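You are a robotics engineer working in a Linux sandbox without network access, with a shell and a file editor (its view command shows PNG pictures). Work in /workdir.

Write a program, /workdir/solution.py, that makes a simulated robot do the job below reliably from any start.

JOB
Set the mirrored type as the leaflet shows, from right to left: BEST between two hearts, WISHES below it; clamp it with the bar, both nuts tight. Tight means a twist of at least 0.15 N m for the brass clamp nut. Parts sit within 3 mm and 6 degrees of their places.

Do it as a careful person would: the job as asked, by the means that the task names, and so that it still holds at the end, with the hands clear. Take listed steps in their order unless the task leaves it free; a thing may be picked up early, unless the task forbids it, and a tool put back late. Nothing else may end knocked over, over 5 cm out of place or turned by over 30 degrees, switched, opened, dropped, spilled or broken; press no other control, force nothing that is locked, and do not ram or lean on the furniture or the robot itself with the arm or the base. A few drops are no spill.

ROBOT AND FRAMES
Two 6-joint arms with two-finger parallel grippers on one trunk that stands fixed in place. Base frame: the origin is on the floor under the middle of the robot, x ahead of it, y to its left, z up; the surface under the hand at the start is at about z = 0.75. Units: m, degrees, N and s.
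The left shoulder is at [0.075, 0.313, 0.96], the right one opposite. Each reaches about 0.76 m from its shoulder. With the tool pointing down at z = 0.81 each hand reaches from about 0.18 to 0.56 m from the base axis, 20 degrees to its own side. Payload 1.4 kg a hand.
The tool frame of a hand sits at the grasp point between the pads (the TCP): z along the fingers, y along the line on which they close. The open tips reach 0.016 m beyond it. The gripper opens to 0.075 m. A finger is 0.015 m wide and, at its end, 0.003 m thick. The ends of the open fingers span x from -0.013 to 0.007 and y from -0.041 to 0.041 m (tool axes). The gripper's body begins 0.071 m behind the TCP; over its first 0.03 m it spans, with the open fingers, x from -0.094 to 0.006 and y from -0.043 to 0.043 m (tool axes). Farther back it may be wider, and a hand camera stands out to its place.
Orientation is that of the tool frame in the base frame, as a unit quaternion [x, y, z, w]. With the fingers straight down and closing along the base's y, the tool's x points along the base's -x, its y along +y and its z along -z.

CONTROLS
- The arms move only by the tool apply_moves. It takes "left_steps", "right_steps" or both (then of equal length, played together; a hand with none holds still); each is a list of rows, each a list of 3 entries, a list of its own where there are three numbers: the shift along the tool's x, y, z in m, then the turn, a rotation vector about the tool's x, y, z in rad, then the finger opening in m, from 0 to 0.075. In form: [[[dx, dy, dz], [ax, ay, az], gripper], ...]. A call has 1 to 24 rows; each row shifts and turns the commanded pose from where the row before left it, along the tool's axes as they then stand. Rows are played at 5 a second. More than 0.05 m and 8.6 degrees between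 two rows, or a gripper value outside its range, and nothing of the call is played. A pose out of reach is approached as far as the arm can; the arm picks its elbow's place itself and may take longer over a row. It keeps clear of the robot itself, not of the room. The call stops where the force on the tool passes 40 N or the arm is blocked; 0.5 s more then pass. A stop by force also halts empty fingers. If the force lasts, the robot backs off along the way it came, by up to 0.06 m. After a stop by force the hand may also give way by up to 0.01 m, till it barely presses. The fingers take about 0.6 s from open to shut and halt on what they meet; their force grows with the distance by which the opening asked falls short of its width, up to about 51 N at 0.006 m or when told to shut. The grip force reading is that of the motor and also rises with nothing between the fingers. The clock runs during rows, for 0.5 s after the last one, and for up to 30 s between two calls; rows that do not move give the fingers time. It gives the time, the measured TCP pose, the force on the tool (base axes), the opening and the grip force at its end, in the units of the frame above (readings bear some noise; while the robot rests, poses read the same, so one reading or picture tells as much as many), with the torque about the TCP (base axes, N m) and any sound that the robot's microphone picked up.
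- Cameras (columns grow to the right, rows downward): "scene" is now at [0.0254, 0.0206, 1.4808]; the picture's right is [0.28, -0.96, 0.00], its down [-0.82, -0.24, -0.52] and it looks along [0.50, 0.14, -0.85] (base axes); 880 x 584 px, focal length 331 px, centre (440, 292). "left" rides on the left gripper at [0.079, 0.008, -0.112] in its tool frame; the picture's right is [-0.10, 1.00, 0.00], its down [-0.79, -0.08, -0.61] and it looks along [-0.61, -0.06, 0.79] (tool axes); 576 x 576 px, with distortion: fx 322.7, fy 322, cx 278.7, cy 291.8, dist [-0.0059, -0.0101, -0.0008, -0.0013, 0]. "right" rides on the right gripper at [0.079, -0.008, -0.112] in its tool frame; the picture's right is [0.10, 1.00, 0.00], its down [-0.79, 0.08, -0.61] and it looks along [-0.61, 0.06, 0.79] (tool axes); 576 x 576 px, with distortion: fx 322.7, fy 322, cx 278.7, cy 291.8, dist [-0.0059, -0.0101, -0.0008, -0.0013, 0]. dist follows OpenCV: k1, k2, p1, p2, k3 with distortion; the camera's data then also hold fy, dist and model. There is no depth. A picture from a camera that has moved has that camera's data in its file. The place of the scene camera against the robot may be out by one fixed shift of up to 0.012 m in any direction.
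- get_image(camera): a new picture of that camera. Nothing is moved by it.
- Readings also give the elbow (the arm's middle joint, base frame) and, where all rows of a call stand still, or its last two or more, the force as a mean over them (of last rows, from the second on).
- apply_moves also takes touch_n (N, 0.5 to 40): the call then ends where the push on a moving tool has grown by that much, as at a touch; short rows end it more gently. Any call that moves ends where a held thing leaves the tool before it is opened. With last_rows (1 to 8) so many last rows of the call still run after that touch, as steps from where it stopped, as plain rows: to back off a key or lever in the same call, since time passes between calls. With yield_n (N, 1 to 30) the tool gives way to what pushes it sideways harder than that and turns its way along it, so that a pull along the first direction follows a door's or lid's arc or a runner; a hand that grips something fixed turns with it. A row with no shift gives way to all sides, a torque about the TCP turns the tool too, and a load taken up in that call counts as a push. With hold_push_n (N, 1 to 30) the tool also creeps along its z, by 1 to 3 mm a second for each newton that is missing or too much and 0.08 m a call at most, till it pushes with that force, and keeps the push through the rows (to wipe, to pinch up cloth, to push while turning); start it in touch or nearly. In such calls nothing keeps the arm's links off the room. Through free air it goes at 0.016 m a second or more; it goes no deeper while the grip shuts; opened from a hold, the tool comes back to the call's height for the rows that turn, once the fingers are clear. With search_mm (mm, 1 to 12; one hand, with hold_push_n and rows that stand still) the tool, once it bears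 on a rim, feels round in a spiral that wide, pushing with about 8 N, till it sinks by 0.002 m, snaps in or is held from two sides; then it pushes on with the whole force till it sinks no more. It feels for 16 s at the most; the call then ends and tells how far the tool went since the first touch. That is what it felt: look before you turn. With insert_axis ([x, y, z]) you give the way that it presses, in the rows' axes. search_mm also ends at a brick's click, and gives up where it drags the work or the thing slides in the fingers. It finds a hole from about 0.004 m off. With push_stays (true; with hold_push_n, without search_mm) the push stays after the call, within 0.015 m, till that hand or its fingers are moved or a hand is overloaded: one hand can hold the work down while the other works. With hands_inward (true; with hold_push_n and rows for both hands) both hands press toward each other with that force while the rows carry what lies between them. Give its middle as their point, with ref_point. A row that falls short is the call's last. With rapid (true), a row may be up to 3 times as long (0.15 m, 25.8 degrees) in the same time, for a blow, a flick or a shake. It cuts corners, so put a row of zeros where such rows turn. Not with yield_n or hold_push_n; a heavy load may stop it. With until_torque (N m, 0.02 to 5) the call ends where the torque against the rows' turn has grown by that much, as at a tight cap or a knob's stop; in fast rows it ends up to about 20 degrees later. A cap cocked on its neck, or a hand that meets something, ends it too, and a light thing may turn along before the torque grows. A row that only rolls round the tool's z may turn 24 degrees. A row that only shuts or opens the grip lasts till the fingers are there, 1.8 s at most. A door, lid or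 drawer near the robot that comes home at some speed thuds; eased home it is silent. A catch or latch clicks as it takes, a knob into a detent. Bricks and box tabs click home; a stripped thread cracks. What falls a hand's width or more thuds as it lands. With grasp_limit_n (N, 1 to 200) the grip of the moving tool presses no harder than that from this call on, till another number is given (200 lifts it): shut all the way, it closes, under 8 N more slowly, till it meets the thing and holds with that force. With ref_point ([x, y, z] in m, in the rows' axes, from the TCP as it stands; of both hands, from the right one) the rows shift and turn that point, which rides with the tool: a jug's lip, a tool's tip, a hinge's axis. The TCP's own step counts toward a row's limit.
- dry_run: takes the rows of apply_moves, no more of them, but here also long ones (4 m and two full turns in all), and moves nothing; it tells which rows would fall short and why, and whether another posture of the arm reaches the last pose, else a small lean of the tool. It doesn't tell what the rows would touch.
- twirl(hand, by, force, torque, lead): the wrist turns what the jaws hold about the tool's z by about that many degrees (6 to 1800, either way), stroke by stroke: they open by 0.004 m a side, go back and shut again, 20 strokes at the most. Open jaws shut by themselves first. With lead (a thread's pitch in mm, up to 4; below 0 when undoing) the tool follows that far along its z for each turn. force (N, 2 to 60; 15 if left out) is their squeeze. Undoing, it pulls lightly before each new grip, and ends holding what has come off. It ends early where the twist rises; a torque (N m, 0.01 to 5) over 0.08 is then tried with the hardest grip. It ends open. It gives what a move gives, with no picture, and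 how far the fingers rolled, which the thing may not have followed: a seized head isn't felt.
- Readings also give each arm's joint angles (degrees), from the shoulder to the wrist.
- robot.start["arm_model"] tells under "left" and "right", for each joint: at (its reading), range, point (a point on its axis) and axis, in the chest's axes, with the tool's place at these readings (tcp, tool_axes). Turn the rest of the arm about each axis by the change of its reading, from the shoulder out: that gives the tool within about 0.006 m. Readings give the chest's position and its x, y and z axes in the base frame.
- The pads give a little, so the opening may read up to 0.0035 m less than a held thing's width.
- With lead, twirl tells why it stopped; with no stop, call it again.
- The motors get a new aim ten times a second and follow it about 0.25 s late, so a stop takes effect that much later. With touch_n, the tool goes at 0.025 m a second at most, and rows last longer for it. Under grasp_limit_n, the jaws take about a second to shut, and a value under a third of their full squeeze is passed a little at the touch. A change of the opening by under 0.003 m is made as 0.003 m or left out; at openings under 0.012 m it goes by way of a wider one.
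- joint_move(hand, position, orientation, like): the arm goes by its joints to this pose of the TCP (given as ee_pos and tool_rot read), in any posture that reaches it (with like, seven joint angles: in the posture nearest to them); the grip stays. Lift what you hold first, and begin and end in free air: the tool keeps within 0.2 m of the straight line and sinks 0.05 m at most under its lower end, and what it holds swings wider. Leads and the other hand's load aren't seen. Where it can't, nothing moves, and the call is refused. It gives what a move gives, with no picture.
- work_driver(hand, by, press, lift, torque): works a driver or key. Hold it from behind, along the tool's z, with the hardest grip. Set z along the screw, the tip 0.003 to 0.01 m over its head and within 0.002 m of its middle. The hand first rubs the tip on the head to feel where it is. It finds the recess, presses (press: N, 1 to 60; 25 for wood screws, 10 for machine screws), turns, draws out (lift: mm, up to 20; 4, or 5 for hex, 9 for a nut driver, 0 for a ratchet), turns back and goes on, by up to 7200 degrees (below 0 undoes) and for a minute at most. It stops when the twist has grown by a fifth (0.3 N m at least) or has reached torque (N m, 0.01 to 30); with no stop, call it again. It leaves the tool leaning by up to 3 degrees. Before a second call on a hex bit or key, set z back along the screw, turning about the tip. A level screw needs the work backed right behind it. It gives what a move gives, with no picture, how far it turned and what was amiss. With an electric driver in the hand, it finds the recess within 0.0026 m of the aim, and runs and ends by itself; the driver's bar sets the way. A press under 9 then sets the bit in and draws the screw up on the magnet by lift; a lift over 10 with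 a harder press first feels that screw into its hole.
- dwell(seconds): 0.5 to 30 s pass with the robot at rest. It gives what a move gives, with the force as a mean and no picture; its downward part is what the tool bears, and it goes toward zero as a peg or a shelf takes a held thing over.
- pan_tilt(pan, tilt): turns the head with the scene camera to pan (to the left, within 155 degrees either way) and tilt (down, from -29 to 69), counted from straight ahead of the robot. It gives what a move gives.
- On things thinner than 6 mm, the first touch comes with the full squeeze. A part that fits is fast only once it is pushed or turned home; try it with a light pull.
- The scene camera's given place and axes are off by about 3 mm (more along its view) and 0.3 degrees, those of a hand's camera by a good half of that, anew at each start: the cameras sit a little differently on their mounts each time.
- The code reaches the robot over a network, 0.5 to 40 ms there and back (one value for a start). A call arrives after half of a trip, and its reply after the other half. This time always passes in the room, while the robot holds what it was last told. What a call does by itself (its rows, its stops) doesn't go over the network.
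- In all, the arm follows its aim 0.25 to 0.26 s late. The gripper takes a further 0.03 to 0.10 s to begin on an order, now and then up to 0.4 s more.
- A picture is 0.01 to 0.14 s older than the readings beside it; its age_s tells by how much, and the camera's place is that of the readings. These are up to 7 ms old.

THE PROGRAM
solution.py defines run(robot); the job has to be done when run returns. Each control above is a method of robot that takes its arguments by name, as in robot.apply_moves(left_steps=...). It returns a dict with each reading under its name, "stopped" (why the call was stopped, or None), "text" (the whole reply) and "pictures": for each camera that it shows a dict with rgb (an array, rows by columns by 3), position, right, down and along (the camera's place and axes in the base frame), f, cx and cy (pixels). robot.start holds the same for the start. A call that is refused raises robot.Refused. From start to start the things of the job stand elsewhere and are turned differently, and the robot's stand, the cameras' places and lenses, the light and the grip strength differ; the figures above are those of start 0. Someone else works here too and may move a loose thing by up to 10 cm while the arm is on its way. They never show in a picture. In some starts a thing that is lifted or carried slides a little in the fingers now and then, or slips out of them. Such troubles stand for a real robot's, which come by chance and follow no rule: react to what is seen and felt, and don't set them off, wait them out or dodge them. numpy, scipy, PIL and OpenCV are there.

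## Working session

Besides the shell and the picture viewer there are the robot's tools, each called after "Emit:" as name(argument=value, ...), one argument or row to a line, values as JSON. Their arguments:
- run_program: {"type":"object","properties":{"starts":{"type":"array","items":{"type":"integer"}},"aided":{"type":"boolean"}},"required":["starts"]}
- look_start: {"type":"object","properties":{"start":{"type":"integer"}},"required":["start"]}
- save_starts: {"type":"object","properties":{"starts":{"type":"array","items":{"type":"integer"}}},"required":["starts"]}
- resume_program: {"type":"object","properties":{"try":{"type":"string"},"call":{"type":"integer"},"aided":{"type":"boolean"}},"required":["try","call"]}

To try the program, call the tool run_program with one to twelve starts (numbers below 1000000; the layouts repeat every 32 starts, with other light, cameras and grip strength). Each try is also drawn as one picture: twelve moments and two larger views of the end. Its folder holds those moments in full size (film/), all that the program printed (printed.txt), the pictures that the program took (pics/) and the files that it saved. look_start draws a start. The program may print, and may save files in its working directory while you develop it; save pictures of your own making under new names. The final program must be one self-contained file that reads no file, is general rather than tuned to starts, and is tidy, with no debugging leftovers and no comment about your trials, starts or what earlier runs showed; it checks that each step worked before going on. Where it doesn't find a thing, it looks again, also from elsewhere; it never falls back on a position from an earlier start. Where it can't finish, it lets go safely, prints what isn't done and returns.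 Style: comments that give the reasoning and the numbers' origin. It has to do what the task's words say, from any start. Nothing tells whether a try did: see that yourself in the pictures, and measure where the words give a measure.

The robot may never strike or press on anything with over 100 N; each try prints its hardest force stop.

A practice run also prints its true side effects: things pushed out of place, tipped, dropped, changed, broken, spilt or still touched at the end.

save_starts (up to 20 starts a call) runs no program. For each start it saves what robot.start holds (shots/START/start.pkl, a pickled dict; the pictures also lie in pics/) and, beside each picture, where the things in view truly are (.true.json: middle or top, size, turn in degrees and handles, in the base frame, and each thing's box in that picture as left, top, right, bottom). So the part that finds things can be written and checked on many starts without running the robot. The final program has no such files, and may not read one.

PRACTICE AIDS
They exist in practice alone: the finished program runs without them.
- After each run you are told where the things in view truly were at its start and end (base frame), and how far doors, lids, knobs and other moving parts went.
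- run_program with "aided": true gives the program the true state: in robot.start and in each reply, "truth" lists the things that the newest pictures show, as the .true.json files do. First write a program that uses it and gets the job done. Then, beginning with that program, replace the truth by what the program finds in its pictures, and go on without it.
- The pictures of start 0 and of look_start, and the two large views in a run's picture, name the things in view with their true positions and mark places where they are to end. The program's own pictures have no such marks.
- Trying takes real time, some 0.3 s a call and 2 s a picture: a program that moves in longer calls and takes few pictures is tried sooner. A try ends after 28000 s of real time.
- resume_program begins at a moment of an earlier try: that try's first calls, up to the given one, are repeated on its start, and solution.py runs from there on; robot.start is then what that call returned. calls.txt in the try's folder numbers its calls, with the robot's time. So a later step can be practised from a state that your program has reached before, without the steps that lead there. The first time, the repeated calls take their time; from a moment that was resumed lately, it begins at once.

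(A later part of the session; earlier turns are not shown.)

```bash
cd /workdir && cat src/l_handle.py src/m_type.py
```

```text
# ---------------------------------------------------------------- taking and putting down

HELD_MERIT = 0.5      # the support from which a held part counts as seen; most have 0.6 to 0.8


class Changed(Failure):
    """A part isn't where or what it was thought to be, so the plan is made anew."""


class Lost(Failure):
    """A part has to be looked for anew."""

    def __init__(self, part, why="isn't where it should be"):
        super().__init__(f"the {part.name} {why}")
        self.part = part


def check_place(view, part, reach=0.014):
    """Finds the part anew in a close view. Returns the support."""
    trace(view)
    moves = np.column_stack([square(reach, 1 * MM), np.zeros(len(square(reach, 1 * MM)))])
    poses = np.array([pose(about(EZ, turn) @ part.pose[:3, :3], part.pose[:3, 3]) for turn in range(-15, 16, 5)])
    scores = sweep([view], type(part), poses, moves) - 0.04 * np.linalg.norm(moves, axis=1) / reach
    starts = [part.pose] + [shifted(poses[k], moves[scores[k].argmax()]) for k in np.argsort(-scores.max(1))[:3]]
    if isinstance(part, Bar):      # its long edges fit as well after it has been moved lengthwise
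        starts.append(slid([view], part.pose, 110))
    trials = []
    for start in starts:
        trial = copy.copy(part)
        trial.pose = start
        # One view tells little about the range; the height is known better from what the part lies on.
        trials.append((refine(trial, [view], loose(3 - 2.2 * np.abs(start[2, :3]), 2 + 4 * np.abs(start[2, :3]))), trial))
    merit, trial = max(trials, key=lambda t: t[0])
    if merit > 0.5:
        part.pose, part.glyph, part.evidence, part.merit = settled(trial), trial.glyph, trial.evidence, merit
    return merit


def descend(hand, T, gap=None, heights=(0.025, 0.012, 0.0)):
    for height in heights:
        hand.steer(lifted(T, height), gap)


def take(move, world, part):
    hand, before, glyph = move.hand, part.pose, part.glyph
    hand.travel(lifted(before @ move.approach, HOVER), world, min(OPEN, move.width + 0.035))
    part.screens = world.type_boxes
    if check_place(hand.look(), part) < 0.5:
        raise Lost(part)
    if isinstance(part, Nut):      # keep the grip's heading, whatever the turn of the fitted frame
        spins = np.array([part.pose @ pose(about(EZ, turn)) for turn in range(0, 360, 3)])
        part.pose = spins[np.argmin([angle(spin, before) for spin in spins])]
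    T = part.pose @ move.approach
    spare = world.clearance(np.array([T, lifted(T, 0.015)]), move.width + SLACK, [part]).min()
    if (part.glyph != glyph or angle(before, part.pose) > 12 or distance(before, part.pose) > 0.02
            or hand.room(T) < 4 or spare < -1.5 * MM):
        raise Changed(f"the {part.name} lies otherwise than it seemed")
    descend(hand, T, move.width + SLACK)
    if distance(hand.pose, T) > 3 * MM:
        hand.steer(T)
    off = inv(T) @ hand.pose
    dbg('   reached', off[:3, 3] * 1000)
    if distance(hand.pose, T) > 4 * MM:      # the fingers have come down on something
        raise Lost(part)
    hand.play([0.0] * 3)
    if not -4 * MM < hand.opening - move.width < 2.5 * MM:
        dbg('   opening', hand.opening)
        let_go(hand, max(move.width, hand.opening))
        raise Lost(part)
    # The fingers centre the part and turn it square to them; the rest stays as it was reached.
    hand.grip = move.grip @ pose(rotation(rotvec(off[:3, :3]) * EY), off[:3, 3] * [1, 0, 1])
    hand.part, hand.width, part.screens = part, move.width, ()
    world.parts.remove(part)
    hand.go(lifted(hand.aim, HOVER), shift=0.02)
    check_held(hand, hand.look(), world)


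def check_held(hand, view, world):
    """Fits the grip to the view, and returns the support. Between the flat pads a part may slide by
    some millimetres, but it keeps its turn, which one picture tells far worse than the taking did."""
    part, grip = copy.copy(hand.part), hand.grip
    if not hand.holding:
        raise Failure(f"the {part.name} has slipped out of the {hand.name} hand")
    view = copy.copy(view)
    view.free, view.nearness = np.ones_like(view.free), None
    trace(view)
    half = hand.width / MM / 2
    fingers = placed(view.tool, [box((-60, side * (half + 0.3), -60), (6.5, side * (half + 9), 16)) for side in (-1, 1)])
    part.pose, part.screens = view.tool @ inv(grip), fingers + world.type_boxes
    eye = apply(inv(part.pose), view.camera[:3, 3])
    across = unit(np.cross(grip[:3, 1], eye - apply(grip, 0.01 * EZ)))
    axes = np.stack([across, grip[:3, 1], np.cross(across, grip[:3, 1])], 1)      # the last one toward the camera
    edges = part.edges(eye)
    if len(edges) < 25:
        return 0.0
    moves = square(9, 0.4)
    moves = moves[np.abs(moves[:, 1]) < 3]
    places = apply(part.pose, moves @ axes[:, :2].T * MM)
    shifts = np.rint(view.project(places) - view.project(part.pose[:3, 3])).astype(int)
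    scores = nearness(view, apply(part.pose, edges[:, :3]), edges[:, 3:6] @ part.pose[:3, :3].T, shifts).mean(0) / 255
    part.pose = pose(part.pose[:3, :3], places[np.argmax(scores - np.abs(moves) @ [0.004, 0.01])])
    part.pose = fit_pose([view], part.edges, part.pose, loose((1, 1, 2), 0.01), (3, 2, 2), axes=axes)[0]
    merit = support(part, [view])
    if merit > HELD_MERIT:
        hand.grip = inv(part.pose) @ view.tool
    return merit


def let_go(hand, width, slack=SLACK):
    """Takes the load off the arm, opens and rises."""
    hand.go(hand.biased(hand.pose))
    hand.play([], width + slack)
    hand.part = None
    hand.go(lifted(hand.aim, HOVER), shift=0.015)


def set_aside(hand, world):
    """A move that puts what the hand holds down on the desk in any stance."""
    places, costs = stopovers(world, hand.part)
    tools = places @ hand.grip
    costs = costs + strain(hand, tools)
    near = np.flatnonzero(np.isfinite(costs))
    # Where the fingers stick out under the part, they come down on the desk before it does.
    for height in (3 * MM, 8 * MM) if len(near) else ():
        total = costs[near] + crowding(world, lifted(tools[near], height), hand.width + SLACK, hand.part)
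        if np.isfinite(total.min()):
            return Move(total.min(), hand, hand.grip, hand.grip, hand.width, *places[[near[total.argmin()]] * 2])
    raise Failure(f"there is no place to put the {hand.part.name} down")


def put_down(move, world):
    hand, part = move.hand, move.hand.part
    hand.travel(lifted(move.release @ hand.grip, HOVER), world)
    check_held(hand, hand.look(), world)
    T = move.release @ hand.grip
    descend(hand, T, heights=(0.025, 0.012, 0.003))
    hand.play([hand.bearing(T, T[:3, 3], -push * EZ) for push in (0, 1.5, 2.5)])
    part.pose = move.stopover
    world.parts.append(part)
    let_go(hand, move.width)
    hand.play([], min(OPEN, move.width + 0.035))
    if check_place(hand.look(), part) < 0.5:
        raise Lost(part)
# ---------------------------------------------------------------- setting the type
# A pocket is only 0.35 mm a side larger than a block's foot, less than the arm can be steered to. So
# the block comes down tilted, with one corner first and some millimetres inside the pocket. It is
# pushed into the pocket's corner, set upright and pressed home. That corner is the near left one:
# the block then leans away from those already set.

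SEAT = 9.5 * MM                                        # a set block's middle over the chase's top
CORNER = np.array([-FOOT_HALF, WIDTH_HALF, -15]) * MM
LETTER_PLAY = 1.6                                      # mm; a set letter shows no farther from its place
INSIDE = np.array([4.5, 4.5])                          # mm; along y it may just brush the next block


def seat(k):
    return pose(pos=POCKETS[k] + SEAT * EZ)


def full_tilt(world, k):
    """Degrees about x and y. With these the corner sinks 3.5 mm before the foot meets the far rims.
    The 4 mm to a block on the left leave room for less."""
    return np.array([7 if k % 6 < 5 and k + 1 in world.type else 12, 9])


def cornered(k, inside, height, tilt, twist=0.0):
    """A block's pose in the chase's frame: its leading corner so many mm inside of its place and over
    the chase's top."""
    R = about(EZ, twist) @ about(EX, -tilt[0]) @ about(EY, -tilt[1])
    corner = POCKETS[k] + CORNER * [1, 1, 0] + np.array([inside[0], -inside[1], height]) * MM
    return pose(R, corner - R @ CORNER)


def setting_costs(hands, world, part, k):
    """Of each grip for setting the block in pocket k; an I may go in either way round."""
    grips, options = GRIPS[Block], []
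    across = grips.widths == Block.jaws[0].width * MM      # only across the body is there room for the fingers
    for turn in (np.eye(4), HALF_TURN)[:1 + (part.glyph in ("I", None))]:
        T, besides = world.chase @ seat(k) @ turn, np.full(grips.costs.shape, np.inf)
        # The fingers widen toward the hand, and 3 mm off they would come down on the next block.
        spare = finger_room(T @ grips.tools[across], (2 * BODY_HALF - 6) * MM, world.type_boxes) / MM
        besides[across] = np.where(spare > 1.5, np.clip((4 - spare) / 3, 0, 1), np.inf)
        tilted = world.chase @ cornered(k, INSIDE, 0, full_tilt(world, k)) @ turn @ grips.tools
        options.append(grip_costs(hands, world, part, T, 6 * MM, besides)
                       + 0.5 * np.array([strain(hand, tilted) for hand in hands]) + 1.2 * obliqueness(hands[0], tilted) ** 6)
    return np.min(options, 0)


def see_chase(view, world, hand):
    """Updates world.seen to what this view shows, and tells whether it showed the chase."""
    filled = list(world.type)
    bodies = [one for k in filled for one in placed(seat(k), Block.shape)]
    bare = chase_edges(2.5 * MM, filled)

    def edges(eye):
        found = [bare(eye)]
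        for k in filled:
            block = Block(None)
            block.glyph = TEXT[k]
            own = block.edges(eye - seat(k)[:3, 3])
            found.append(own[own[:, 2] > 0] + np.append(seat(k)[:3, 3], np.zeros(4)))
        found = np.concatenate(found)
        return found[in_sight(found[:, :3], eye, bodies)] if bodies else found

    hidden = world.studs + [one for part in world.parts if not (part.home and isinstance(part, Block)) for one in part.boxes]
    if hand.part is not None:
        hidden += placed(view.tool @ inv(hand.grip), hand.part.shape)
    view, fits = view.without(hidden), []
    # From close by, the fit's radius of 6 pixels is only 2 mm.
    for shift in sorted(square(4 * MM, 4 * MM) @ [EX, EY], key=np.linalg.norm):
        fits.append(fit_pose([view], edges, shifted(world.seen, shift), loose((3, 3, 1.5), 0.4), (6, 4, 3, 2, 2), world.seen))
        if fits[-1][1] > 0.75:
            break
    T, share, count = max(fits, key=lambda f: f[1])
    dbg('   chase', (T - world.chase)[:3, 3] * 1000, '%.2f' % share, count, len(fits))
    if share > 0.5 and count > 40:
        world.seen = T
    return world.seen is T


def letter_miss(view, T, glyph):
    """How far, in mm, the letter shows from where the pose T puts it; nan where it is hidden."""
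    px = view.project(apply(T, FACE))
    if not view.sees(px[8:-8, 8:-8], 1).all():
        return np.nan
    match = cv2.matchTemplate(view.sample(view.smooth[..., 1], px), TEMPLATES[glyph], cv2.TM_CCOEFF_NORMED)
    peak = np.unravel_index(match.argmax(), match.shape) - (np.array(match.shape) - 1) / 2
    return np.hypot(*peak) * FACE_STEP / MM if match.max() > 0.65 else 9.0


def type_misses(view, world, hand):
    """By pocket. Seen from 30 degrees aside, a block that stands on the rim shows 3.5 mm off."""
    if not see_chase(view, world, hand):
        return {}
    misses = {k: letter_miss(view, world.seen @ seat(k), TEXT[k]) for k in world.type}
    dbg('   misses', ' '.join('%d:%.1f' % m for m in misses.items()))
    return {k: miss for k, miss in misses.items() if np.isfinite(miss)}


def find_displaced(views, world, block):
    """Looks near its pocket for a block that may stand on the rim, lean in it or sit in the next one.
    Between its neighbours only its upper half shows. Returns the support; the block is home if no
    other pose fits clearly better than its seat."""
    home = world.seen @ seat(block.pocket)
    views = showing(views, home[:3, 3], 6)
    if not views:
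        return 0.0
    for view in views:
        trace(view)
    upper = copy.copy(block)
    upper.coarse = np.concatenate([Block.coarse[Block.coarse[:, 2] > 0], LETTER_EDGES[block.glyph][::2]])
    poses = np.array([resting(Block, home[:3, :3] @ about(EZ, turn) @ about(EX, roll) @ about(EY, pitch), home[:3, 3], home[2, 3] - 15 * MM)
                      for turn in (-20, -10, 0, 10, 20) for roll in range(-36, 37, 9) for pitch in range(-20, 21, 10)])
    moves = np.array([(x, y, z) for x, y in square(27, 1.5) if abs(x) < 13 for z in (0, 3, 6)]) * MM
    scores = sweep(views, upper, poses, moves)
    trials = []
    for start, sigma in [(home, loose(0.7, 1))] + [(shifted(poses[k], moves[scores[k].argmax()]), loose(2, 6))
                                                   for k in np.argsort(-scores.max(1))[:8]]:
        trial = copy.copy(block)
        trial.pose, trial.screens = start, world.type_boxes
        trial.pose = fit_pose(views, trial.edges, start, sigma, (4, 3, 2))[0]
        glyph, _, _, weight = read_letter(trial.pose, views)
        same = glyph == block.glyph or weight < 0.2
        trials.append((same * (support(trial, views) + (0 if trials else 0.06)), trial.pose))
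    merit, T = max(trials, key=lambda trial: trial[0])
    block.home = merit > 0.5 and T is trials[0][1]
    block.pose = block.pose if block.home else T
    return merit


# Rows of the push into the corner: force in N, and the corner's aim. Wood on steel has a friction of
# about 1, so a slanting push would stick at the first wall: it goes left first, then toward the robot.
CORNER_PUSH = [((0, 1.5, -3), (4.5, 3)), ((0, 3, -3), (4.5, 0.5)), ((0, 4.5, -3), (4.5, -2)), ((-1, 6, -3), (3.5, -3)),
               ((-2.5, 4.5, -3), (2, -2)), ((-4, 3, -3), (0, -1)), ((-5.5, 2, -3), (-2, 0)), ((-6, 2, -3), (-3, 0)),
               ((-4.5, 4.5, -3), (-1, -1)), ((-4, 4, -3), (0, 0))]
# Rows that set it upright and press it home: force, the corner's height, share of the tilt, twist.
RIGHTING = [((-3, 3, -3), -4, 0.8, 0), ((-3, 3, -3), -4, 0.6, 0), ((-3, 3, -3), -4, 0.4, 0), ((-3, 3, -3), -5, 0.25, 0),
            ((-2, 2, -4), -5, 0.1, 0), ((-1, 1, -6), -6, 0, 0), ((0, 0, -8), -6, 0, 2), ((0, 0, -8), -6, 0, -2),
            ((0, 0, -10), -6, 0, 0), ((0, 0, -10), -6, 0, 0)] + [((0, 0, -3), -6, 0, 0)] * 3


def set_block(hand, world, k):
    part, tilt = hand.part, full_tilt(world, k)
    if part.glyph == "I":
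        tools = np.array([world.chase @ cornered(k, INSIDE, 0, tilt) @ turn @ hand.grip for turn in (np.eye(4), HALF_TURN)])
        costs = strain(hand, tools) + crowding(world, lifted(tools, 4 * MM), hand.width, part)
        hand.grip = HALF_TURN @ hand.grip if costs[1] < costs[0] else hand.grip

    def tool(inside, height):
        return world.seen @ cornered(k, inside, height, tilt) @ hand.grip

    def pressing(force, inside, height, share=1.0, twist=0.0):
        block = world.seen @ cornered(k, inside, height, share * tilt, twist)
        point = apply(block, CORNER * ([1, 1, 1] if share else [0, 0, 1]))
        return hand.bearing(block @ hand.grip, point, world.seen[:3, :3] @ force)

    def corner():
        return (apply(inv(world.seen) @ hand.pose @ inv(hand.grip), CORNER) - POCKETS[k] - CORNER * [1, 1, 0]) / MM

    hand.travel(tool((2, 0), 32), world)
    for aside in ((0, 0), (0, 2), (2, 0), (0, -2), (-1.5, 0)):
        view = hand.look()
        merit = check_held(hand, view, world)
        see_chase(view, world, hand)
        inside = INSIDE + aside
        # It passes the top of its neighbour, 24 mm high, without coming closer to it.
        hand.steer(tool(inside * [1, 0], 24))
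        for where, height in ((inside * [1, 0.2], 13), (inside, 4)):
            if hand.steer(tool(where, height)) > 6 * MM:
                raise Failure(f"something was in the way of the {part.name}")
        dbg('   hover', '%.2f' % merit, (inv(tool(inside, 4)) @ hand.pose)[:3, 3] * 1000)
        note(hand, 'above', world.seen, k)
        hand.play([pressing((0, 0, 0), inside, height) for height in (1, -2, -4, -6, -6.5)])
        note(hand, 'land', world.seen, k)
        if corner()[2] < 0:
            hand.play([pressing(force, where, -3.5) for force, where in CORNER_PUSH])
            note(hand, 'corner', world.seen, k)
            hand.play([pressing(force, (0, 0), *rest) for force, *rest in RIGHTING])
            note(hand, 'press', world.seen, k)
            view = hand.look()
            see_chase(view, world, hand)
            merit = check_held(hand, view, world)
            off = (inv(world.seen @ seat(k)) @ view.tool @ inv(hand.grip))[:3, 3] / MM
            dbg('   verdict', '%.1f' % corner()[2], off, '%.1f %.2f' % (np.hypot(*off[:2]), merit))
            # On the rim it would stand 6 mm higher, and the next pocket is 24 mm away.
            if off[2] < 2.8 and np.hypot(*off[:2]) < 6:
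                break
        # Straight up, and clear of the next block, which friction would lift out.
        here = hand.biased(hand.pose)
        clear = shifted(here, np.clip(-corner()[1] - 1, 0, 4) * MM * EY + 3 * MM * EZ)
        hand.play(hand.line(hand.aim, here) + hand.line(here, clear, 0.003) + hand.line(clear, shifted(clear, 0.03 * EZ), 0.008))
        hand.go(hand.biased(tool((2, 0), 32)))
    else:
        raise Failure(f"the {part.name} didn't go into its pocket")
    part.pose, part.pocket, part.home = world.chase @ seat(k), k, True
    world.parts.append(part)
    let_go(hand, hand.width, 6 * MM)
```

```bash
cd /workdir && cat src/n_bar.py src/o_nuts.py src/y_job.py src/z_run.py
```

```text
# ---------------------------------------------------------------- the bar
# It is held near one end. That end's hole goes over its stud first, whose tapered tip finds it from
# 1.7 mm off. As the bar is then levelled, the rows of type lead the other hole to its stud.

STUD_HEIGHT = (STUD_TOP_Z - CHASE_Z) / MM
NEAR_HOLE = np.array([0, STUD_Y / MM - BAR_GRIP, -4]) * MM
BAR_SEAT = 2                                           # mm; its underside lies on the blocks' feet


def spot_bar(view, world):
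    """Where the head's camera may show the bar, a dark red strip: the pixels of its two ends."""
    outline = rectangle(11 * MM, 120 * MM, 0)
    edges = np.concatenate([edge_points(outline, kind, 10 * MM) for kind in (DARKER, REDDER)])
    guesses = [world.chase @ pose(about(EZ, yaw), [x, y, 0]) for x in (-0.14, -0.02, 0.1) for y in np.arange(-0.24, 0.25, 0.12)
               for yaw in range(0, 180, 3)]
    T = search_picture(view, guesses, 26, lambda eye: edges)[0]
    return view.project(apply(T, [[0, 0.12, 0], [0, -0.12, 0]]))


def bar_between(a, b):
    along = unit(a - b)
    across = unit(np.cross(along, EZ))
    return pose(np.stack([across, along, np.cross(across, along)], 1), (a + b) / 2 + along * BAR_GRIP * MM)


def fit_bar(views, world, starts):
    """The bar that fits these close views best, with its support as its merit."""
    views = [view.without([one for part in world.parts for one in part.boxes if one[0][2, 3] > starts[0][2, 3]]) for view in views]
    for view in views:
        trace(view)
    bars = [Bar(T) for T in starts]
    for bar in bars:
        bar.pose = fit_pose(views, bar.edges, bar.pose, loose(8, 4), (10, 7, 5, 3, 2))[0]
    bar = max(bars, key=lambda bar: support(bar, views))
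    bar.pose = slid(views, bar.pose, 40)
    bar.merit = refine(bar, views)
    # If it lies level, its height is known better from what it lies on: the rests, the board or the desk.
    ends = apply(bar.pose, [[0, 0, 0], OTHER_END[:3, 3]])
    for z in (CHASE_Z, BOARD_Z + 4 * MM, DESK_Z + 4 * MM):
        if np.abs(ends[:, 2] - z).max() < 4 * MM:
            bar.pose = bar_between(*(ends * [1, 1, 0] + z * EZ))
            bar.merit = refine(bar, views, loose((3, 3, 0.1), (0.05, 0.05, 2)))
    return bar


def over_studs(side, height, tilt=0.0, aside=(0, 0), twist=0.0):
    """The bar's pose in the chase's frame: the nearer hole so many mm over the chase's top and beside
    the stud on this side, and the far end raised by tilt degrees."""
    R = about(EZ, twist + 90 * (1 - side)) @ about(EX, -tilt)
    return pose(R, np.array([aside[0], side * STUD_Y / MM + aside[1], height]) * MM - R @ NEAR_HOLE)


def laying_costs(hands, world, bar):
    """Of each grip for laying the bar. Fingers that come tipped don't always turn it square, and its
    hole then binds on the stud, so it had better be put down nearer and taken again."""
    seats = [world.chase @ over_studs(side, BAR_SEAT + 1) for side in (1, -1)]
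    costs = np.min([grip_costs(hands, world, bar, T, 6 * MM) for T in seats], 0)
    costs += 1.5 * obliqueness(hands[0], seats[0] @ GRIPS[Bar].tools) ** 2
    return np.repeat(costs[..., ::len(Bar.tips)], len(Bar.tips), -1) + 0.3 * np.abs(np.tile(Bar.tips, len(Bar.depths)))


def lay_bar(hand, world):
    bar = hand.part
    side = min((1, -1), key=lambda s: strain(hand, (world.chase @ over_studs(s, BAR_SEAT) @ hand.grip)[None])[0])

    def tool(*where):
        return world.seen @ over_studs(side, *where) @ hand.grip

    def pressing(push, *where):
        return hand.bearing(tool(*where), apply(world.seen @ over_studs(side, *where), NEAR_HOLE), -push * EZ)

    def hole_height():
        return apply(inv(world.seen) @ hand.pose @ inv(hand.grip), NEAR_HOLE)[2] / MM

    def note_(tag):
        rel = inv(world.seen) @ hand.pose @ inv(hand.grip)
        dbg('   ' + tag, (apply(rel, NEAR_HOLE) - [0, side * STUD_Y, 0]) * 1000, (apply(rel @ OTHER_END, NEAR_HOLE) + [0, side * STUD_Y, 0]) * 1000, np.degrees(rotvec(over_studs(side, 0)[:3, :3].T @ rel[:3, :3])), hand.opening, truth(hand, 'bar'))

    hand.travel(tool(STUD_HEIGHT + 22, 8), world)
    for aside in ((0, 0), (0, 0), (0, -2), (0, 2), (1.5, 0), (-1.5, 0)):
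        for height in (15, 9):
            hand.steer(tool(STUD_HEIGHT + height, 8, aside))
        view = hand.look()
        dbg('   held', check_held(hand, view, world))
        see_chase(view, world, hand)
        hand.steer(tool(STUD_HEIGHT + 3, 8, aside))
        note_('hover')
        hand.play([pressing(push, height, 8, aside) for push, height in ((0, 22), (0, 20), (0.5, 18), (1, 17), (2, 16), (2, 16))])
        note_('land')
        if hole_height() < STUD_HEIGHT - 1.5:
            hand.play([pressing(2, height, tilt) for height, tilt in ((14, 7), (12, 6), (10, 5), (8, 4), (6, 3), (4, 2), (2, 1), (2, 0), (2, 0))])
            note_('level')
            hand.play([pressing(4, 2, tilt, (0, 0), twist) for tilt, twist in ((-1, 1.5), (-1, -1.5), (-1, 0), (0, 0), (0, 0))])
            note_('press')
            if hole_height() < BAR_SEAT + 5:
                break
        hand.go(hand.biased(tool(STUD_HEIGHT + 22, 8)), shift=0.01)
    else:
        raise Failure("the bar didn't go over its stud")
    bar.pose, bar.home = world.chase @ over_studs(side, BAR_SEAT), True
    world.parts.append(bar)
    let_go(hand, hand.width, 6 * MM)
# ---------------------------------------------------------------- the nuts
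# A hand that points straight down hardly reaches the studs, so it may lean, and it turns the nut in
# strokes round the stud's axis rather than round its own. Heights are those of a nut's middle.

NUT_START = STUD_HEIGHT + 5      # mm; it lies on the stud's tip
NUT_CAUGHT = 20.8                # the tip has centred it, and it lies on the thread's first turn
NUT_SEAT = BAR_SEAT + 8 + 5      # it lies on the bar
PITCH = 1.0                      # mm a turn
NUT_WIDTH = 24 * MM
TIGHT = 0.28                     # N m as read; 0.15 are asked for, and friction adds 0.05 to 0.1
JAW_STEP = 15                    # degrees between a nut's jaws
FLIP = pose(about(EX, 180))


def on_stud(side, height, yaw=0.0, aside=(0, 0)):
    return pose(about(EZ, yaw), np.array([aside[0], side * STUD_Y / MM + aside[1], height]) * MM)


def strokes(costs):
    """From costs by hand and heading, those of clockwise strokes by length (1 to 10 steps), hand and first heading."""
    worst = np.maximum.accumulate([np.roll(costs, step, 1) for step in range(11)])[1:]
    return worst + (3.0 / np.arange(1, 11)).reshape(-1, *[1] * costs.ndim)


def arc(start, end):
    """The turns of a stroke's rows, the first being that of its beginning."""
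    return np.linspace(start, end, int(abs(end - start) / 7.6) + 2)


def starting_costs(hands, world, nut, side):
    """Of each grip for putting the nut on the stud and giving it a first stroke, either face up."""
    options = []
    for flip in (np.eye(4), FLIP):
        T = world.chase @ on_stud(side, NUT_CAUGHT) @ flip
        costs = grip_costs(hands, world, nut, T) + 1.5 * obliqueness(hands[0], T @ GRIPS[Nut].tools) ** 2
        options.append(strokes(costs).min((0, 2), keepdims=True)[0] + 0 * GRIPS[Nut].widths[:, None, None])
    return np.min(options, 0)


def start_nut(hand, world, side):
    """If the nut lands beside the stud's tip, the first stroke makes it wander till it drops over it."""
    nut = hand.part
    if hand.grip[2, 2] > 0:
        hand.grip = FLIP @ hand.grip
    tools = np.array([world.chase @ on_stud(side, NUT_CAUGHT, yaw) @ hand.grip for yaw in range(0, 360, JAW_STEP)])
    costs = strokes((strain(hand, tools) + crowding(world, tools, hand.width + SLACK, nut))[None])[:, 0]
    if not np.isfinite(costs.min()):
        raise Failure("there is no room to put the nut on")
    steps, first = np.unravel_index(costs.argmin(), costs.shape)
    first, length = first * JAW_STEP, (steps + 1) * JAW_STEP
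    dbg('   first stroke', first, length, costs.min())

    def tool(height, turn, aside=(0, 0)):
        return world.seen @ on_stud(side, height, first - turn, aside) @ hand.grip

    def pressing(push, *where):
        return hand.bearing(tool(*where), apply(world.seen, [0, side * STUD_Y, STUD_HEIGHT * MM]), -push * EZ)

    def caught():
        return (inv(world.seen) @ hand.pose @ inv(hand.grip))[2, 3] / MM < (NUT_START + NUT_CAUGHT) / 2

    def note_(tag):
        rel = inv(world.seen) @ hand.pose @ inv(hand.grip)
        dbg('   ' + tag, (rel[:3, 3] - [0, side * STUD_Y, 0]) * 1000, rel[:3, 2], '%.1f' % heading(rel[:3, 0]), hand.opening, hand.reply[hand.name + '_ft_torque'], truth(hand, 'nut'), hand.reply.get('sound'))

    hand.travel(tool(NUT_START + 25, 0), world)
    for aside in ((0, 0), (0, 0), (2, 0), (-2, 0), (0, 2), (0, -2)):
        for height in (16, 9):
            hand.steer(tool(NUT_START + height, 0, aside))
        view = hand.look()
        dbg('   held', check_held(hand, view, world))
        see_chase(view, world, hand)
        hand.steer(tool(NUT_START + 3, 0, aside))
        note_('hover')
        hand.play([pressing(push, NUT_START + height, 0, aside) for height, push in ((1, 0), (-1, 0), (-2, 1), (-3, 2), (-3, 2.5))])
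        note_('land')
        early = caught()
        try:
            hand.play([pressing(2.5, NUT_START - 3, turn, aside) for turn in arc(0, length)[1:]])
        except Failure:
            if not (hand.holding and caught()):
                raise
        note_('forth')
        # A nut that has taken the thread doesn't follow a light pull. The joints' friction eats 5 mm of it.
        before = hand.pose
        hand.go(hand.biased(shifted(before, 13 * MM * EZ)), shift=0.005)
        note_('pull')
        if hand.pose[2, 3] < before[2, 3] + 3.5 * MM:
            break
        hand.play(hand.line(hand.aim, hand.biased(tool(NUT_START + 20, length)), 0.01)
                  + [hand.joints(hand.biased(tool(NUT_START + 25, turn)))[0] for turn in arc(length, 0)[1:]])
    else:
        raise Failure("the nut didn't go onto its stud")
    nut.side, nut.height, nut.home = side, NUT_CAUGHT - PITCH * length / (360 if early else 720), True
    nut.pose = world.chase @ on_stud(side, nut.height)
    world.parts.append(nut)
    let_go(hand, hand.width)


def choose_strokes(hands, world, nut):
    """The hand, its grip at a stroke's beginning, and the stroke's length in degrees."""
    costs = strokes(grip_costs(hands, world, nut, world.chase @ on_stud(nut.side, NUT_CAUGHT)))
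    if not np.isfinite(costs.min()):
        raise Failure("there is no room to turn the nut")
    steps, h, j, k, v = np.unravel_index(costs.argmin(), costs.shape)
    return hands[h], GRIPS[Nut].tools[j, k, v], (steps + 1) * JAW_STEP


def turn_nut(hand, world, nut, grip, length, down_to):
    """Turns the nut till it is tight or, by the count of its turns, down to that height. Returns
    the twist that it has withstood three times."""
    gap, twists = NUT_WIDTH + SLACK + 2 * MM, [0.0] * 3

    def tool(turn, lift=0.0):      # the fingertips stay 2.5 mm over the bar
        return world.seen @ on_stud(nut.side, max(nut.height, NUT_SEAT + 0.5) + lift, -turn) @ grip

    def at(turn, lift=0.0):
        return hand.joints(hand.biased(tool(turn, lift)))[0]

    def note_(tag):
        rel = inv(world.seen) @ hand.pose @ inv(grip)
        dbg('   ' + tag, '%.1f' % -heading(rel[:3, 0]), rel[:3, 3] * 1000 - [0, nut.side * 108, 0], 'dq6 %.2f' % np.degrees(hand.q - inverse(hand.name, hand.command)[0])[5], 'M', hand.reply[hand.name + '_ft_torque'][2], hand.reply[hand.name + '_gripper_force'], hand.opening, [t for t in truth(hand, 'clamp') if abs(t[0][1] - 108 * nut.side) < 9 or abs(t[0][1]) < 9] if tag[0] != 's' else '', hand.reply.get('sound'))

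    hand.travel(tool(0, 30), world, gap)
    for lift in (18, 10):
        hand.steer(tool(0, lift))
    for stroke in itertools.count():
        if stroke % 5 == 0:
            see_chase(hand.look(), world, hand)
            hand.steer(tool(0, 4))
        end, turn, loaded = min(length, (nut.height - down_to) / PITCH * 360), 0.0, 0
        # The seat is soft: the twist builds up over half a turn. There it is read every few degrees, and the
        # grip is taken anew before the fingers, which slip at 0.3 to 0.5 N m, have rolled off the rim.
        free = nut.height - PITCH * end / 360 > NUT_SEAT + 0.3
        if not free:
            hand.steer(tool(0, 1))
        path = [at(0, 1), at(0), at(0), 0.0]
        while turn < end and loaded < 4 and sorted(twists)[-3] < TIGHT:
            turns = arc(turn, end if free else min(end, turn + (12 if max(twists[-3:]) > 0.17 else 30)))
            hand.play(path + [at(ahead) for ahead in turns[1:]])
            if not -4 * MM < hand.opening - NUT_WIDTH < 1.5 * MM:
                empty = hand.opening < NUT_WIDTH / 2
                let_go(hand, NUT_WIDTH)
                raise Lost(nut) if empty else Failure("the fingers didn't close on the nut")
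            path, turn = [], turns[-1]
            twists.append(hand.reply[hand.name + "_ft_torque"][2])
            loaded += twists[-1] > 0.17
            note_('stroke %d %.2f' % (stroke, nut.height - PITCH * turn / 360))
        nut.height -= PITCH * turn / 360
        if sorted(twists)[-3] >= TIGHT or nut.height < down_to + 0.05 or stroke > 30:
            break
        hand.steer(tool(0, 4), gap, by_way_of=[tool(back, 5) for back in arc(turn, 0)[:-1]])
    hand.play([gap] + hand.line(hand.aim, lifted(hand.aim, HOVER), 0.015))
    note_('end')
    return sorted(twists)[-3]
# ---------------------------------------------------------------- the job

class Missing(Failure):
    """A part hasn't turned up in any search."""


def anywhere(part):
    """The costs of going home for a part that only has to get out of the way."""
    return np.zeros((len(HANDS),) + GRIPS[type(part)].costs.shape)


class Job:
    def __init__(self, robot):
        self.robot, self.world = robot, None
        self.hands = [Hand(robot, name) for name in HANDS]
        self.busy = None
        self.searches = 0                     # of the whole desk
        self.tried = collections.Counter()    # how often a hand has taken a block to a pocket

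    def use(self, hand):
        """Only one arm is over the desk's middle at a time."""
        for other in self.hands:
            if other is not hand:
                other.park(self.world)
        if hand is not None and hand is not self.busy:
            hand.reply = max((one.reply for one in self.hands), key=lambda reply: reply["clock"])
            hand.resync()
        self.busy = hand

    def prepare(self):
        for hand in self.hands:
            hand.play(hand.swing(hand.q, hand.joints(hand.parking)[0]))
            hand.parked = True
        self.world = World(find_chase(self.robot))
        for hand in self.hands:
            self.use(hand)
            calibrate(hand, self.world)

    def look_at(self, spots, most):
        """Views of these spots, each taken with the arm on its side."""
        views, middle = [], self.world.chase[1, 3] / 2
        self.world.unseen = placed(self.world.chase, [box((-250, -420, -50), (190, 420, 22))])
        try:
            for hand in sorted(self.hands, key=lambda h: h.parked):
                own = spots[(spots[:, 1] - middle) * hand.side >= 0]
                if len(own) > 0.2 * len(spots):
                    self.use(hand)
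                    hand.tag = 'survey'
                    views += look_over(hand, self.world, own, most=most)
        finally:
            self.world.unseen = []
        return views

    def search(self, spots, most=12):
        found = discover(self.look_at(spots, most), self.world, spots)
        dbg('   found', [(p.name, '%.2f' % p.merit, ((inv(self.world.chase) @ p.pose)[:2, 3] * 1000).round().astype(int).tolist()) for p in found])
        return found

    def search_desk(self):
        """The first search leaves out the chase, and each one the leaflet."""
        spots = desk_grid(self.world.chase, (-0.23, 0.16), (-0.39, 0.39))
        x, y, _ = apply(inv(self.world.chase), spots).T
        self.searches += 1
        self.search(spots[((x < 0.11) | (y < 0.17)) & ((np.abs(x) > 0.06) | (np.abs(y) > 0.13) | (self.searches > 1))])

    def search_near(self, point):
        """Someone may have moved a thing by 10 cm, and a dropped one rolls about as far."""
        x, y, _ = apply(inv(self.world.chase), point)
        self.search(desk_grid(self.world.chase, (max(x - 0.12, -0.24), min(x + 0.12, 0.17)), (y - 0.12, y + 0.12)), most=5)

    def loose(self, kind, glyph=None):
        """The parts that may be the wanted one: unread blocks are stood up till the letter shows.
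        Where there is none, or only a doubtful one, the desk is searched again."""
        while True:
            parts = [part for part in self.world.parts if isinstance(part, kind) and not part.home]
            sure = [part for part in parts if part.merit > 0.45]
            for some in (sure, parts)[:1 + (self.searches > 3)]:
                wanted = [part for part in some if part.glyph == glyph] or [part for part in some if part.glyph is None]
                if wanted:
                    return wanted
            if self.searches > 5:
                raise Missing(f"no {glyph or kind.__name__.lower()} was found")
            self.search_desk()

    def search_bar(self):
        """The head's camera shows roughly where it is, and a hand's camera how it lies."""
        for pan, tilt in HEAD_AIMS:
            self.use(None)
            self.robot.pan_tilt(pan=pan, tilt=tilt)
            overview = View(self.robot.get_image(camera="scene")["pictures"]["scene"])
            ends = spot_bar(overview, self.world)
            # Each end may lie on the desk, on the board, on the rests or on the type.
            options = [[overview.on_plane(end, CHASE_Z + z * MM) for z in (0, -17, -8, 28)] for end in ends]
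            bar = fit_bar(self.look_at(np.linspace(options[0][0], options[1][0], 9), 4), self.world,
                          [bar_between(a, b) for a, b in itertools.product(*options)])
            dbg('   bar %.2f' % bar.merit, (inv(self.world.chase) @ bar.pose)[:3, 3] * 1000, bar.pose[:3, 1], bar.pose[:3, 2])
            if bar.merit > 0.5:
                self.world.parts.append(bar)
                return bar
        raise Failure("the bar was not found")

    def recover(self, failure):
        """Frees the busy hand and finds out where the part in question is now."""
        hand, lost, where = self.busy, None, None
        over_chase = hand is not None and self.world.floor(hand.pose[:3, 3]) > BOARD_Z
        if isinstance(failure, Lost):
            lost, where = failure.part, failure.part.pose[:3, 3]
            self.world.parts.remove(lost)
            self.world.doubts.append(lost.pose)
        if hand is not None:
            if hand.part is not None and not hand.holding:
                lost, where, hand.part = hand.part, hand.pose[:3, 3], None
            if hand.part is None and hand.gap == 0:
                hand.play([max(hand.opening, 0.02) + SLACK])
            if hand.pose[2, 3] < CHASE_Z + 0.06:
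                hand.go(lifted(hand.aim, HOVER), shift=0.015)
            if hand.part is not None:
                put_down(set_aside(hand, self.world), self.world)
        if over_chase:      # blocks may have been pushed out of their pockets, or something may lie there
            self.proofread()
            self.search(apply(self.world.chase, POCKETS), 4)
        if lost is not None and not isinstance(lost, Bar):
            self.search_near(where)

    def attempt(self, step, moves, failures=8):
        """Repeats a step till it reports that it is done, or has had so many moves or failures."""
        for _ in range(moves):
            try:
                if step():
                    return
            except Changed as changed:
                dbg('   changed:', changed)
            except Failure as failure:
                failures -= 1
                if failures < 0 or isinstance(failure, Missing):
                    raise
                for _ in range(3):
                    dbg('   FAIL:', failure)
                    try:
                        self.recover(failure)
                        break
                    except Failure as again:
                        failure = again
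        raise Failure("it took too many moves")

    def bring(self, parts, homing, direct=True):
        """Makes the best next move with one of these parts. Returns the hand if it now holds the part
        ready to go home, or None after a stopover."""
        moves = [(plan(self.hands, self.world, part, homing(part), direct), part) for part in parts]
        move, part = min(moves, key=lambda m: m[0].cost + 10 * max(0.0, 0.65 - m[1].merit))
        if not np.isfinite(move.cost):
            raise Lost(part, "is out of reach")
        C = self.world.chase
        dbg('##', part.name, move.hand.name, 'cost %.2f' % move.cost, 'at', ((inv(C) @ part.pose)[:3, 3] * 1000).round(), 'up', part.pose[2, :3], 'z', (part.pose @ move.approach)[2, :3], 'w %.1f' % (move.width * 1000), 'home' if move.stopover is None else ('stop', ((inv(C) @ move.stopover)[:2, 3] * 1000).round(), move.release[2, :3]), 't=%d' % max(h.reply['clock'] for h in self.hands))
        self.use(move.hand)
        move.hand.tag = 'take'
        take(move, self.world, part)
        dbg('   took %.2f' % part.merit, (inv(move.hand.grip) @ move.grip)[:3, 3] * 1000, '%.1f' % angle(move.hand.grip, move.grip), move.hand.opening)
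        if move.stopover is None:
            return move.hand
        move.hand.tag = 'put'
        put_down(move, self.world)
        dbg('   put', part.name, '%.2f' % part.merit, (part.pose - move.stopover)[:3, 3] * 1000, '%.1f' % angle(part.pose, move.stopover))
        return None

    # ---- the steps; each call makes one move and tells whether the step is done

    def fetch(self):
        """Parts behind the board can't be reached past the set type, so they come to the front first."""
        later = copy.copy(self.world)
        later.behind = later.behind + [one for k in range(12) for one in placed(later.chase @ seat(k), Block.shape)]
        for part in self.world.parts:
            wanted = not isinstance(part, Bar) and part.glyph in TEXT + [None] and part.merit > 0.6
            if wanted and apply(inv(later.chase), part.pose[:3, 3])[0] > CHASE_HALF[0]:
                now, then = (grip_costs(self.hands, world, part, part.pose).min() for world in (self.world, later))
                if np.isfinite(now) and then > now + 0.3:
                    self.bring([part], anywhere, direct=False)
                    return False
        return True

    def clear(self):
        """Takes off the chase what has fallen onto it or has left its pocket."""
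        for part in self.world.parts:
            place = apply(inv(self.world.chase), part.pose[:3, 3])
            if not part.home and not isinstance(part, Bar) and (np.abs(place[:2]) < CHASE_HALF).all():
                self.bring([part], anywhere, direct=False)
                return False
        return True

    def fill(self):
        """Sets the first block that is missing; in the end all are looked over once more."""
        if not self.clear():
            return False
        empty = [k for k in range(12) if k not in self.world.type]
        if not empty:
            return self.proofread()
        k = empty[0]
        tried = np.array([1.5 * self.tried[hand, k] for hand in self.hands]).reshape(-1, 1, 1, 1)
        hand = self.bring(self.loose(Block, TEXT[k]), lambda part: setting_costs(self.hands, self.world, part, k) + tried)
        if hand is not None:
            hand.tag = 'set%d' % k
            self.tried[hand, k] += 1
            set_block(hand, self.world, k)
            hand.tag = 'proof'
            hand.travel(shifted(hand.aim, 0.015 * EZ - 0.11 * EX), self.world)
            misses = type_misses(hand.look(), self.world, hand)
            dbg('   SET', k, truth_of(hand, self.world.chase, k))
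            if k not in misses or max(misses.values()) > LETTER_PLAY:
                self.proofread()
            checkpoint(self, 'fill%d' % k)
        return False

    def proofread(self):
        """Looks at the type from several sides, and tells whether all of it sits in its pockets.
        A block that doesn't is loose again."""
        world, misses = self.world, collections.defaultdict(list)
        views = self.look_at(apply(world.chase, POCKETS)[list(world.type)], 4) if world.type else []
        for view in views:
            for k, miss in type_misses(view, world, self.busy).items():
                misses[k].append(miss)
            view.camera = inv(world.seen) @ view.camera
        for view in views:      # so that all show the chase at one place
            view.camera = world.seen @ view.camera
        doubtful = [world.type[k] for k, seen in misses.items() if np.median(seen) > LETTER_PLAY]
        for block in doubtful:
            block.home = False
        for block in doubtful:
            block.merit = find_displaced(views, world, block)
            home = world.seen @ seat(block.pocket)
            dbg('   displaced', block.name, block.pocket, '%.2f' % block.merit, (inv(home) @ block.pose)[:3, 3] * 1000, np.degrees(rotvec((inv(home) @ block.pose)[:3, :3])))
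        gone = [block for block in doubtful if block.merit <= 0.5]
        world.parts = [part for part in world.parts if part not in gone]
        if gone:
            self.search_near(np.mean([block.pose[:3, 3] for block in gone], 0))
        return all(block.home for block in doubtful)

    def clamp(self):
        bar = next((part for part in self.world.parts if isinstance(part, Bar)), None) or self.search_bar()
        if bar.home:
            return self.check_bar(bar)
        costs = []
        for _ in range(2):
            bar.pose = bar.pose @ OTHER_END
            costs.append((grip_costs(self.hands, self.world, bar, bar.pose) + laying_costs(self.hands, self.world, bar)).min())
        bar.pose = bar.pose @ OTHER_END if costs[0] < costs[1] else bar.pose
        hand = self.bring([bar], lambda part: laying_costs(self.hands, self.world, part))
        if hand is not None:
            hand.tag = 'bar'
            lay_bar(hand, self.world)
        return False

    def check_bar(self, bar):
        """An end that has stayed on its stud's tip lies 19 mm too high."""
        self.world.parts.remove(bar)
        views = self.look_at(apply(self.world.chase, [[0, y * STUD_Y, 0] for y in (-1, -0.8, 0.8, 1)]), 2)
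        starts = [self.world.chase @ over_studs(side, BAR_SEAT, tilt) for side, tilt in ((1, 0), (1, 5), (-1, 5))]
        seen = fit_bar(views, self.world, starts)
        ends = apply(inv(self.world.chase) @ seen.pose, [NEAR_HOLE, apply(OTHER_END, NEAR_HOLE)]) / MM
        dbg('   bar check %.2f' % seen.merit, ends.ravel(), truth(self.busy, 'bar'))
        if seen.merit > 0.4 and ends[:, 2].max() < BAR_SEAT + 8 and np.abs(np.abs(ends[:, :2]) - [0, STUD_Y / MM]).max() < 5:
            self.world.parts.append(bar)
            return True
        if seen.merit > 0.5:
            self.world.parts.append(seen)
        return False

    def screw(self, side, tight):
        """One nut alone would lever the bar up on the other side, so the first is only run down at first."""
        nut = next((part for part in self.world.parts if isinstance(part, Nut) and part.home and part.side == side), None)
        if nut is None:
            hand = self.bring(self.loose(Nut), lambda part: starting_costs(self.hands, self.world, part, side))
            if hand is not None:
                hand.tag = 'nut'
                start_nut(hand, self.world, side)
            return False
        hand, grip, length = choose_strokes(self.hands, self.world, nut)
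        dbg('## turn', side, hand.name, length, grip[:3, 2], grip[:3, 3] * 1000, 't=%d' % max(h.reply['clock'] for h in self.hands))
        self.use(hand)
        hand.tag = 'turn'
        nut.height = max(nut.height, NUT_SEAT - 1)
        twist = turn_nut(hand, self.world, nut, grip, length, NUT_SEAT + (-3 if tight else 0.4))
        return twist > 0.8 * TIGHT or (not tight and nut.height < NUT_SEAT + 0.5)

    # ---- the job's parts

    def survey(self):
        self.search_bar()
        self.search_desk()
        self.attempt(self.fetch, 14)

    def set_type(self):
        self.attempt(self.fill, 90, 25)

    def lay_bar(self):
        self.attempt(self.clamp, 20)

    def tighten(self):
        for side, tight in ((-1, False), (1, True), (-1, True)):
            self.attempt(lambda: self.screw(side, tight), 20)

    def finish(self):
        """Puts down what is still held and takes both hands out of the way."""
        if self.world is not None:
            if self.busy is not None and (self.busy.part is not None or self.busy.gap == 0):
                self.recover(None)
            self.use(None)
def run(robot):
    job = Job(robot)
    steps = [("finding the chase", job.prepare), ("finding the parts", job.survey), ("setting the type", job.set_type),
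             ("laying the bar", job.lay_bar), ("tightening the nuts", job.tighten)]
    try:
        while steps:
            steps[0][1]()
            steps.pop(0)
        print("The type is set and clamped, and both nuts are tight.")
    except (Failure, robot.Refused) as failure:
        print(f"Not done: {', '.join(name for name, _ in steps)} ({failure}).")
    try:
        job.finish()
    except (Failure, robot.Refused) as failure:
        print(f"Not done: clearing the hands ({failure}).")
```

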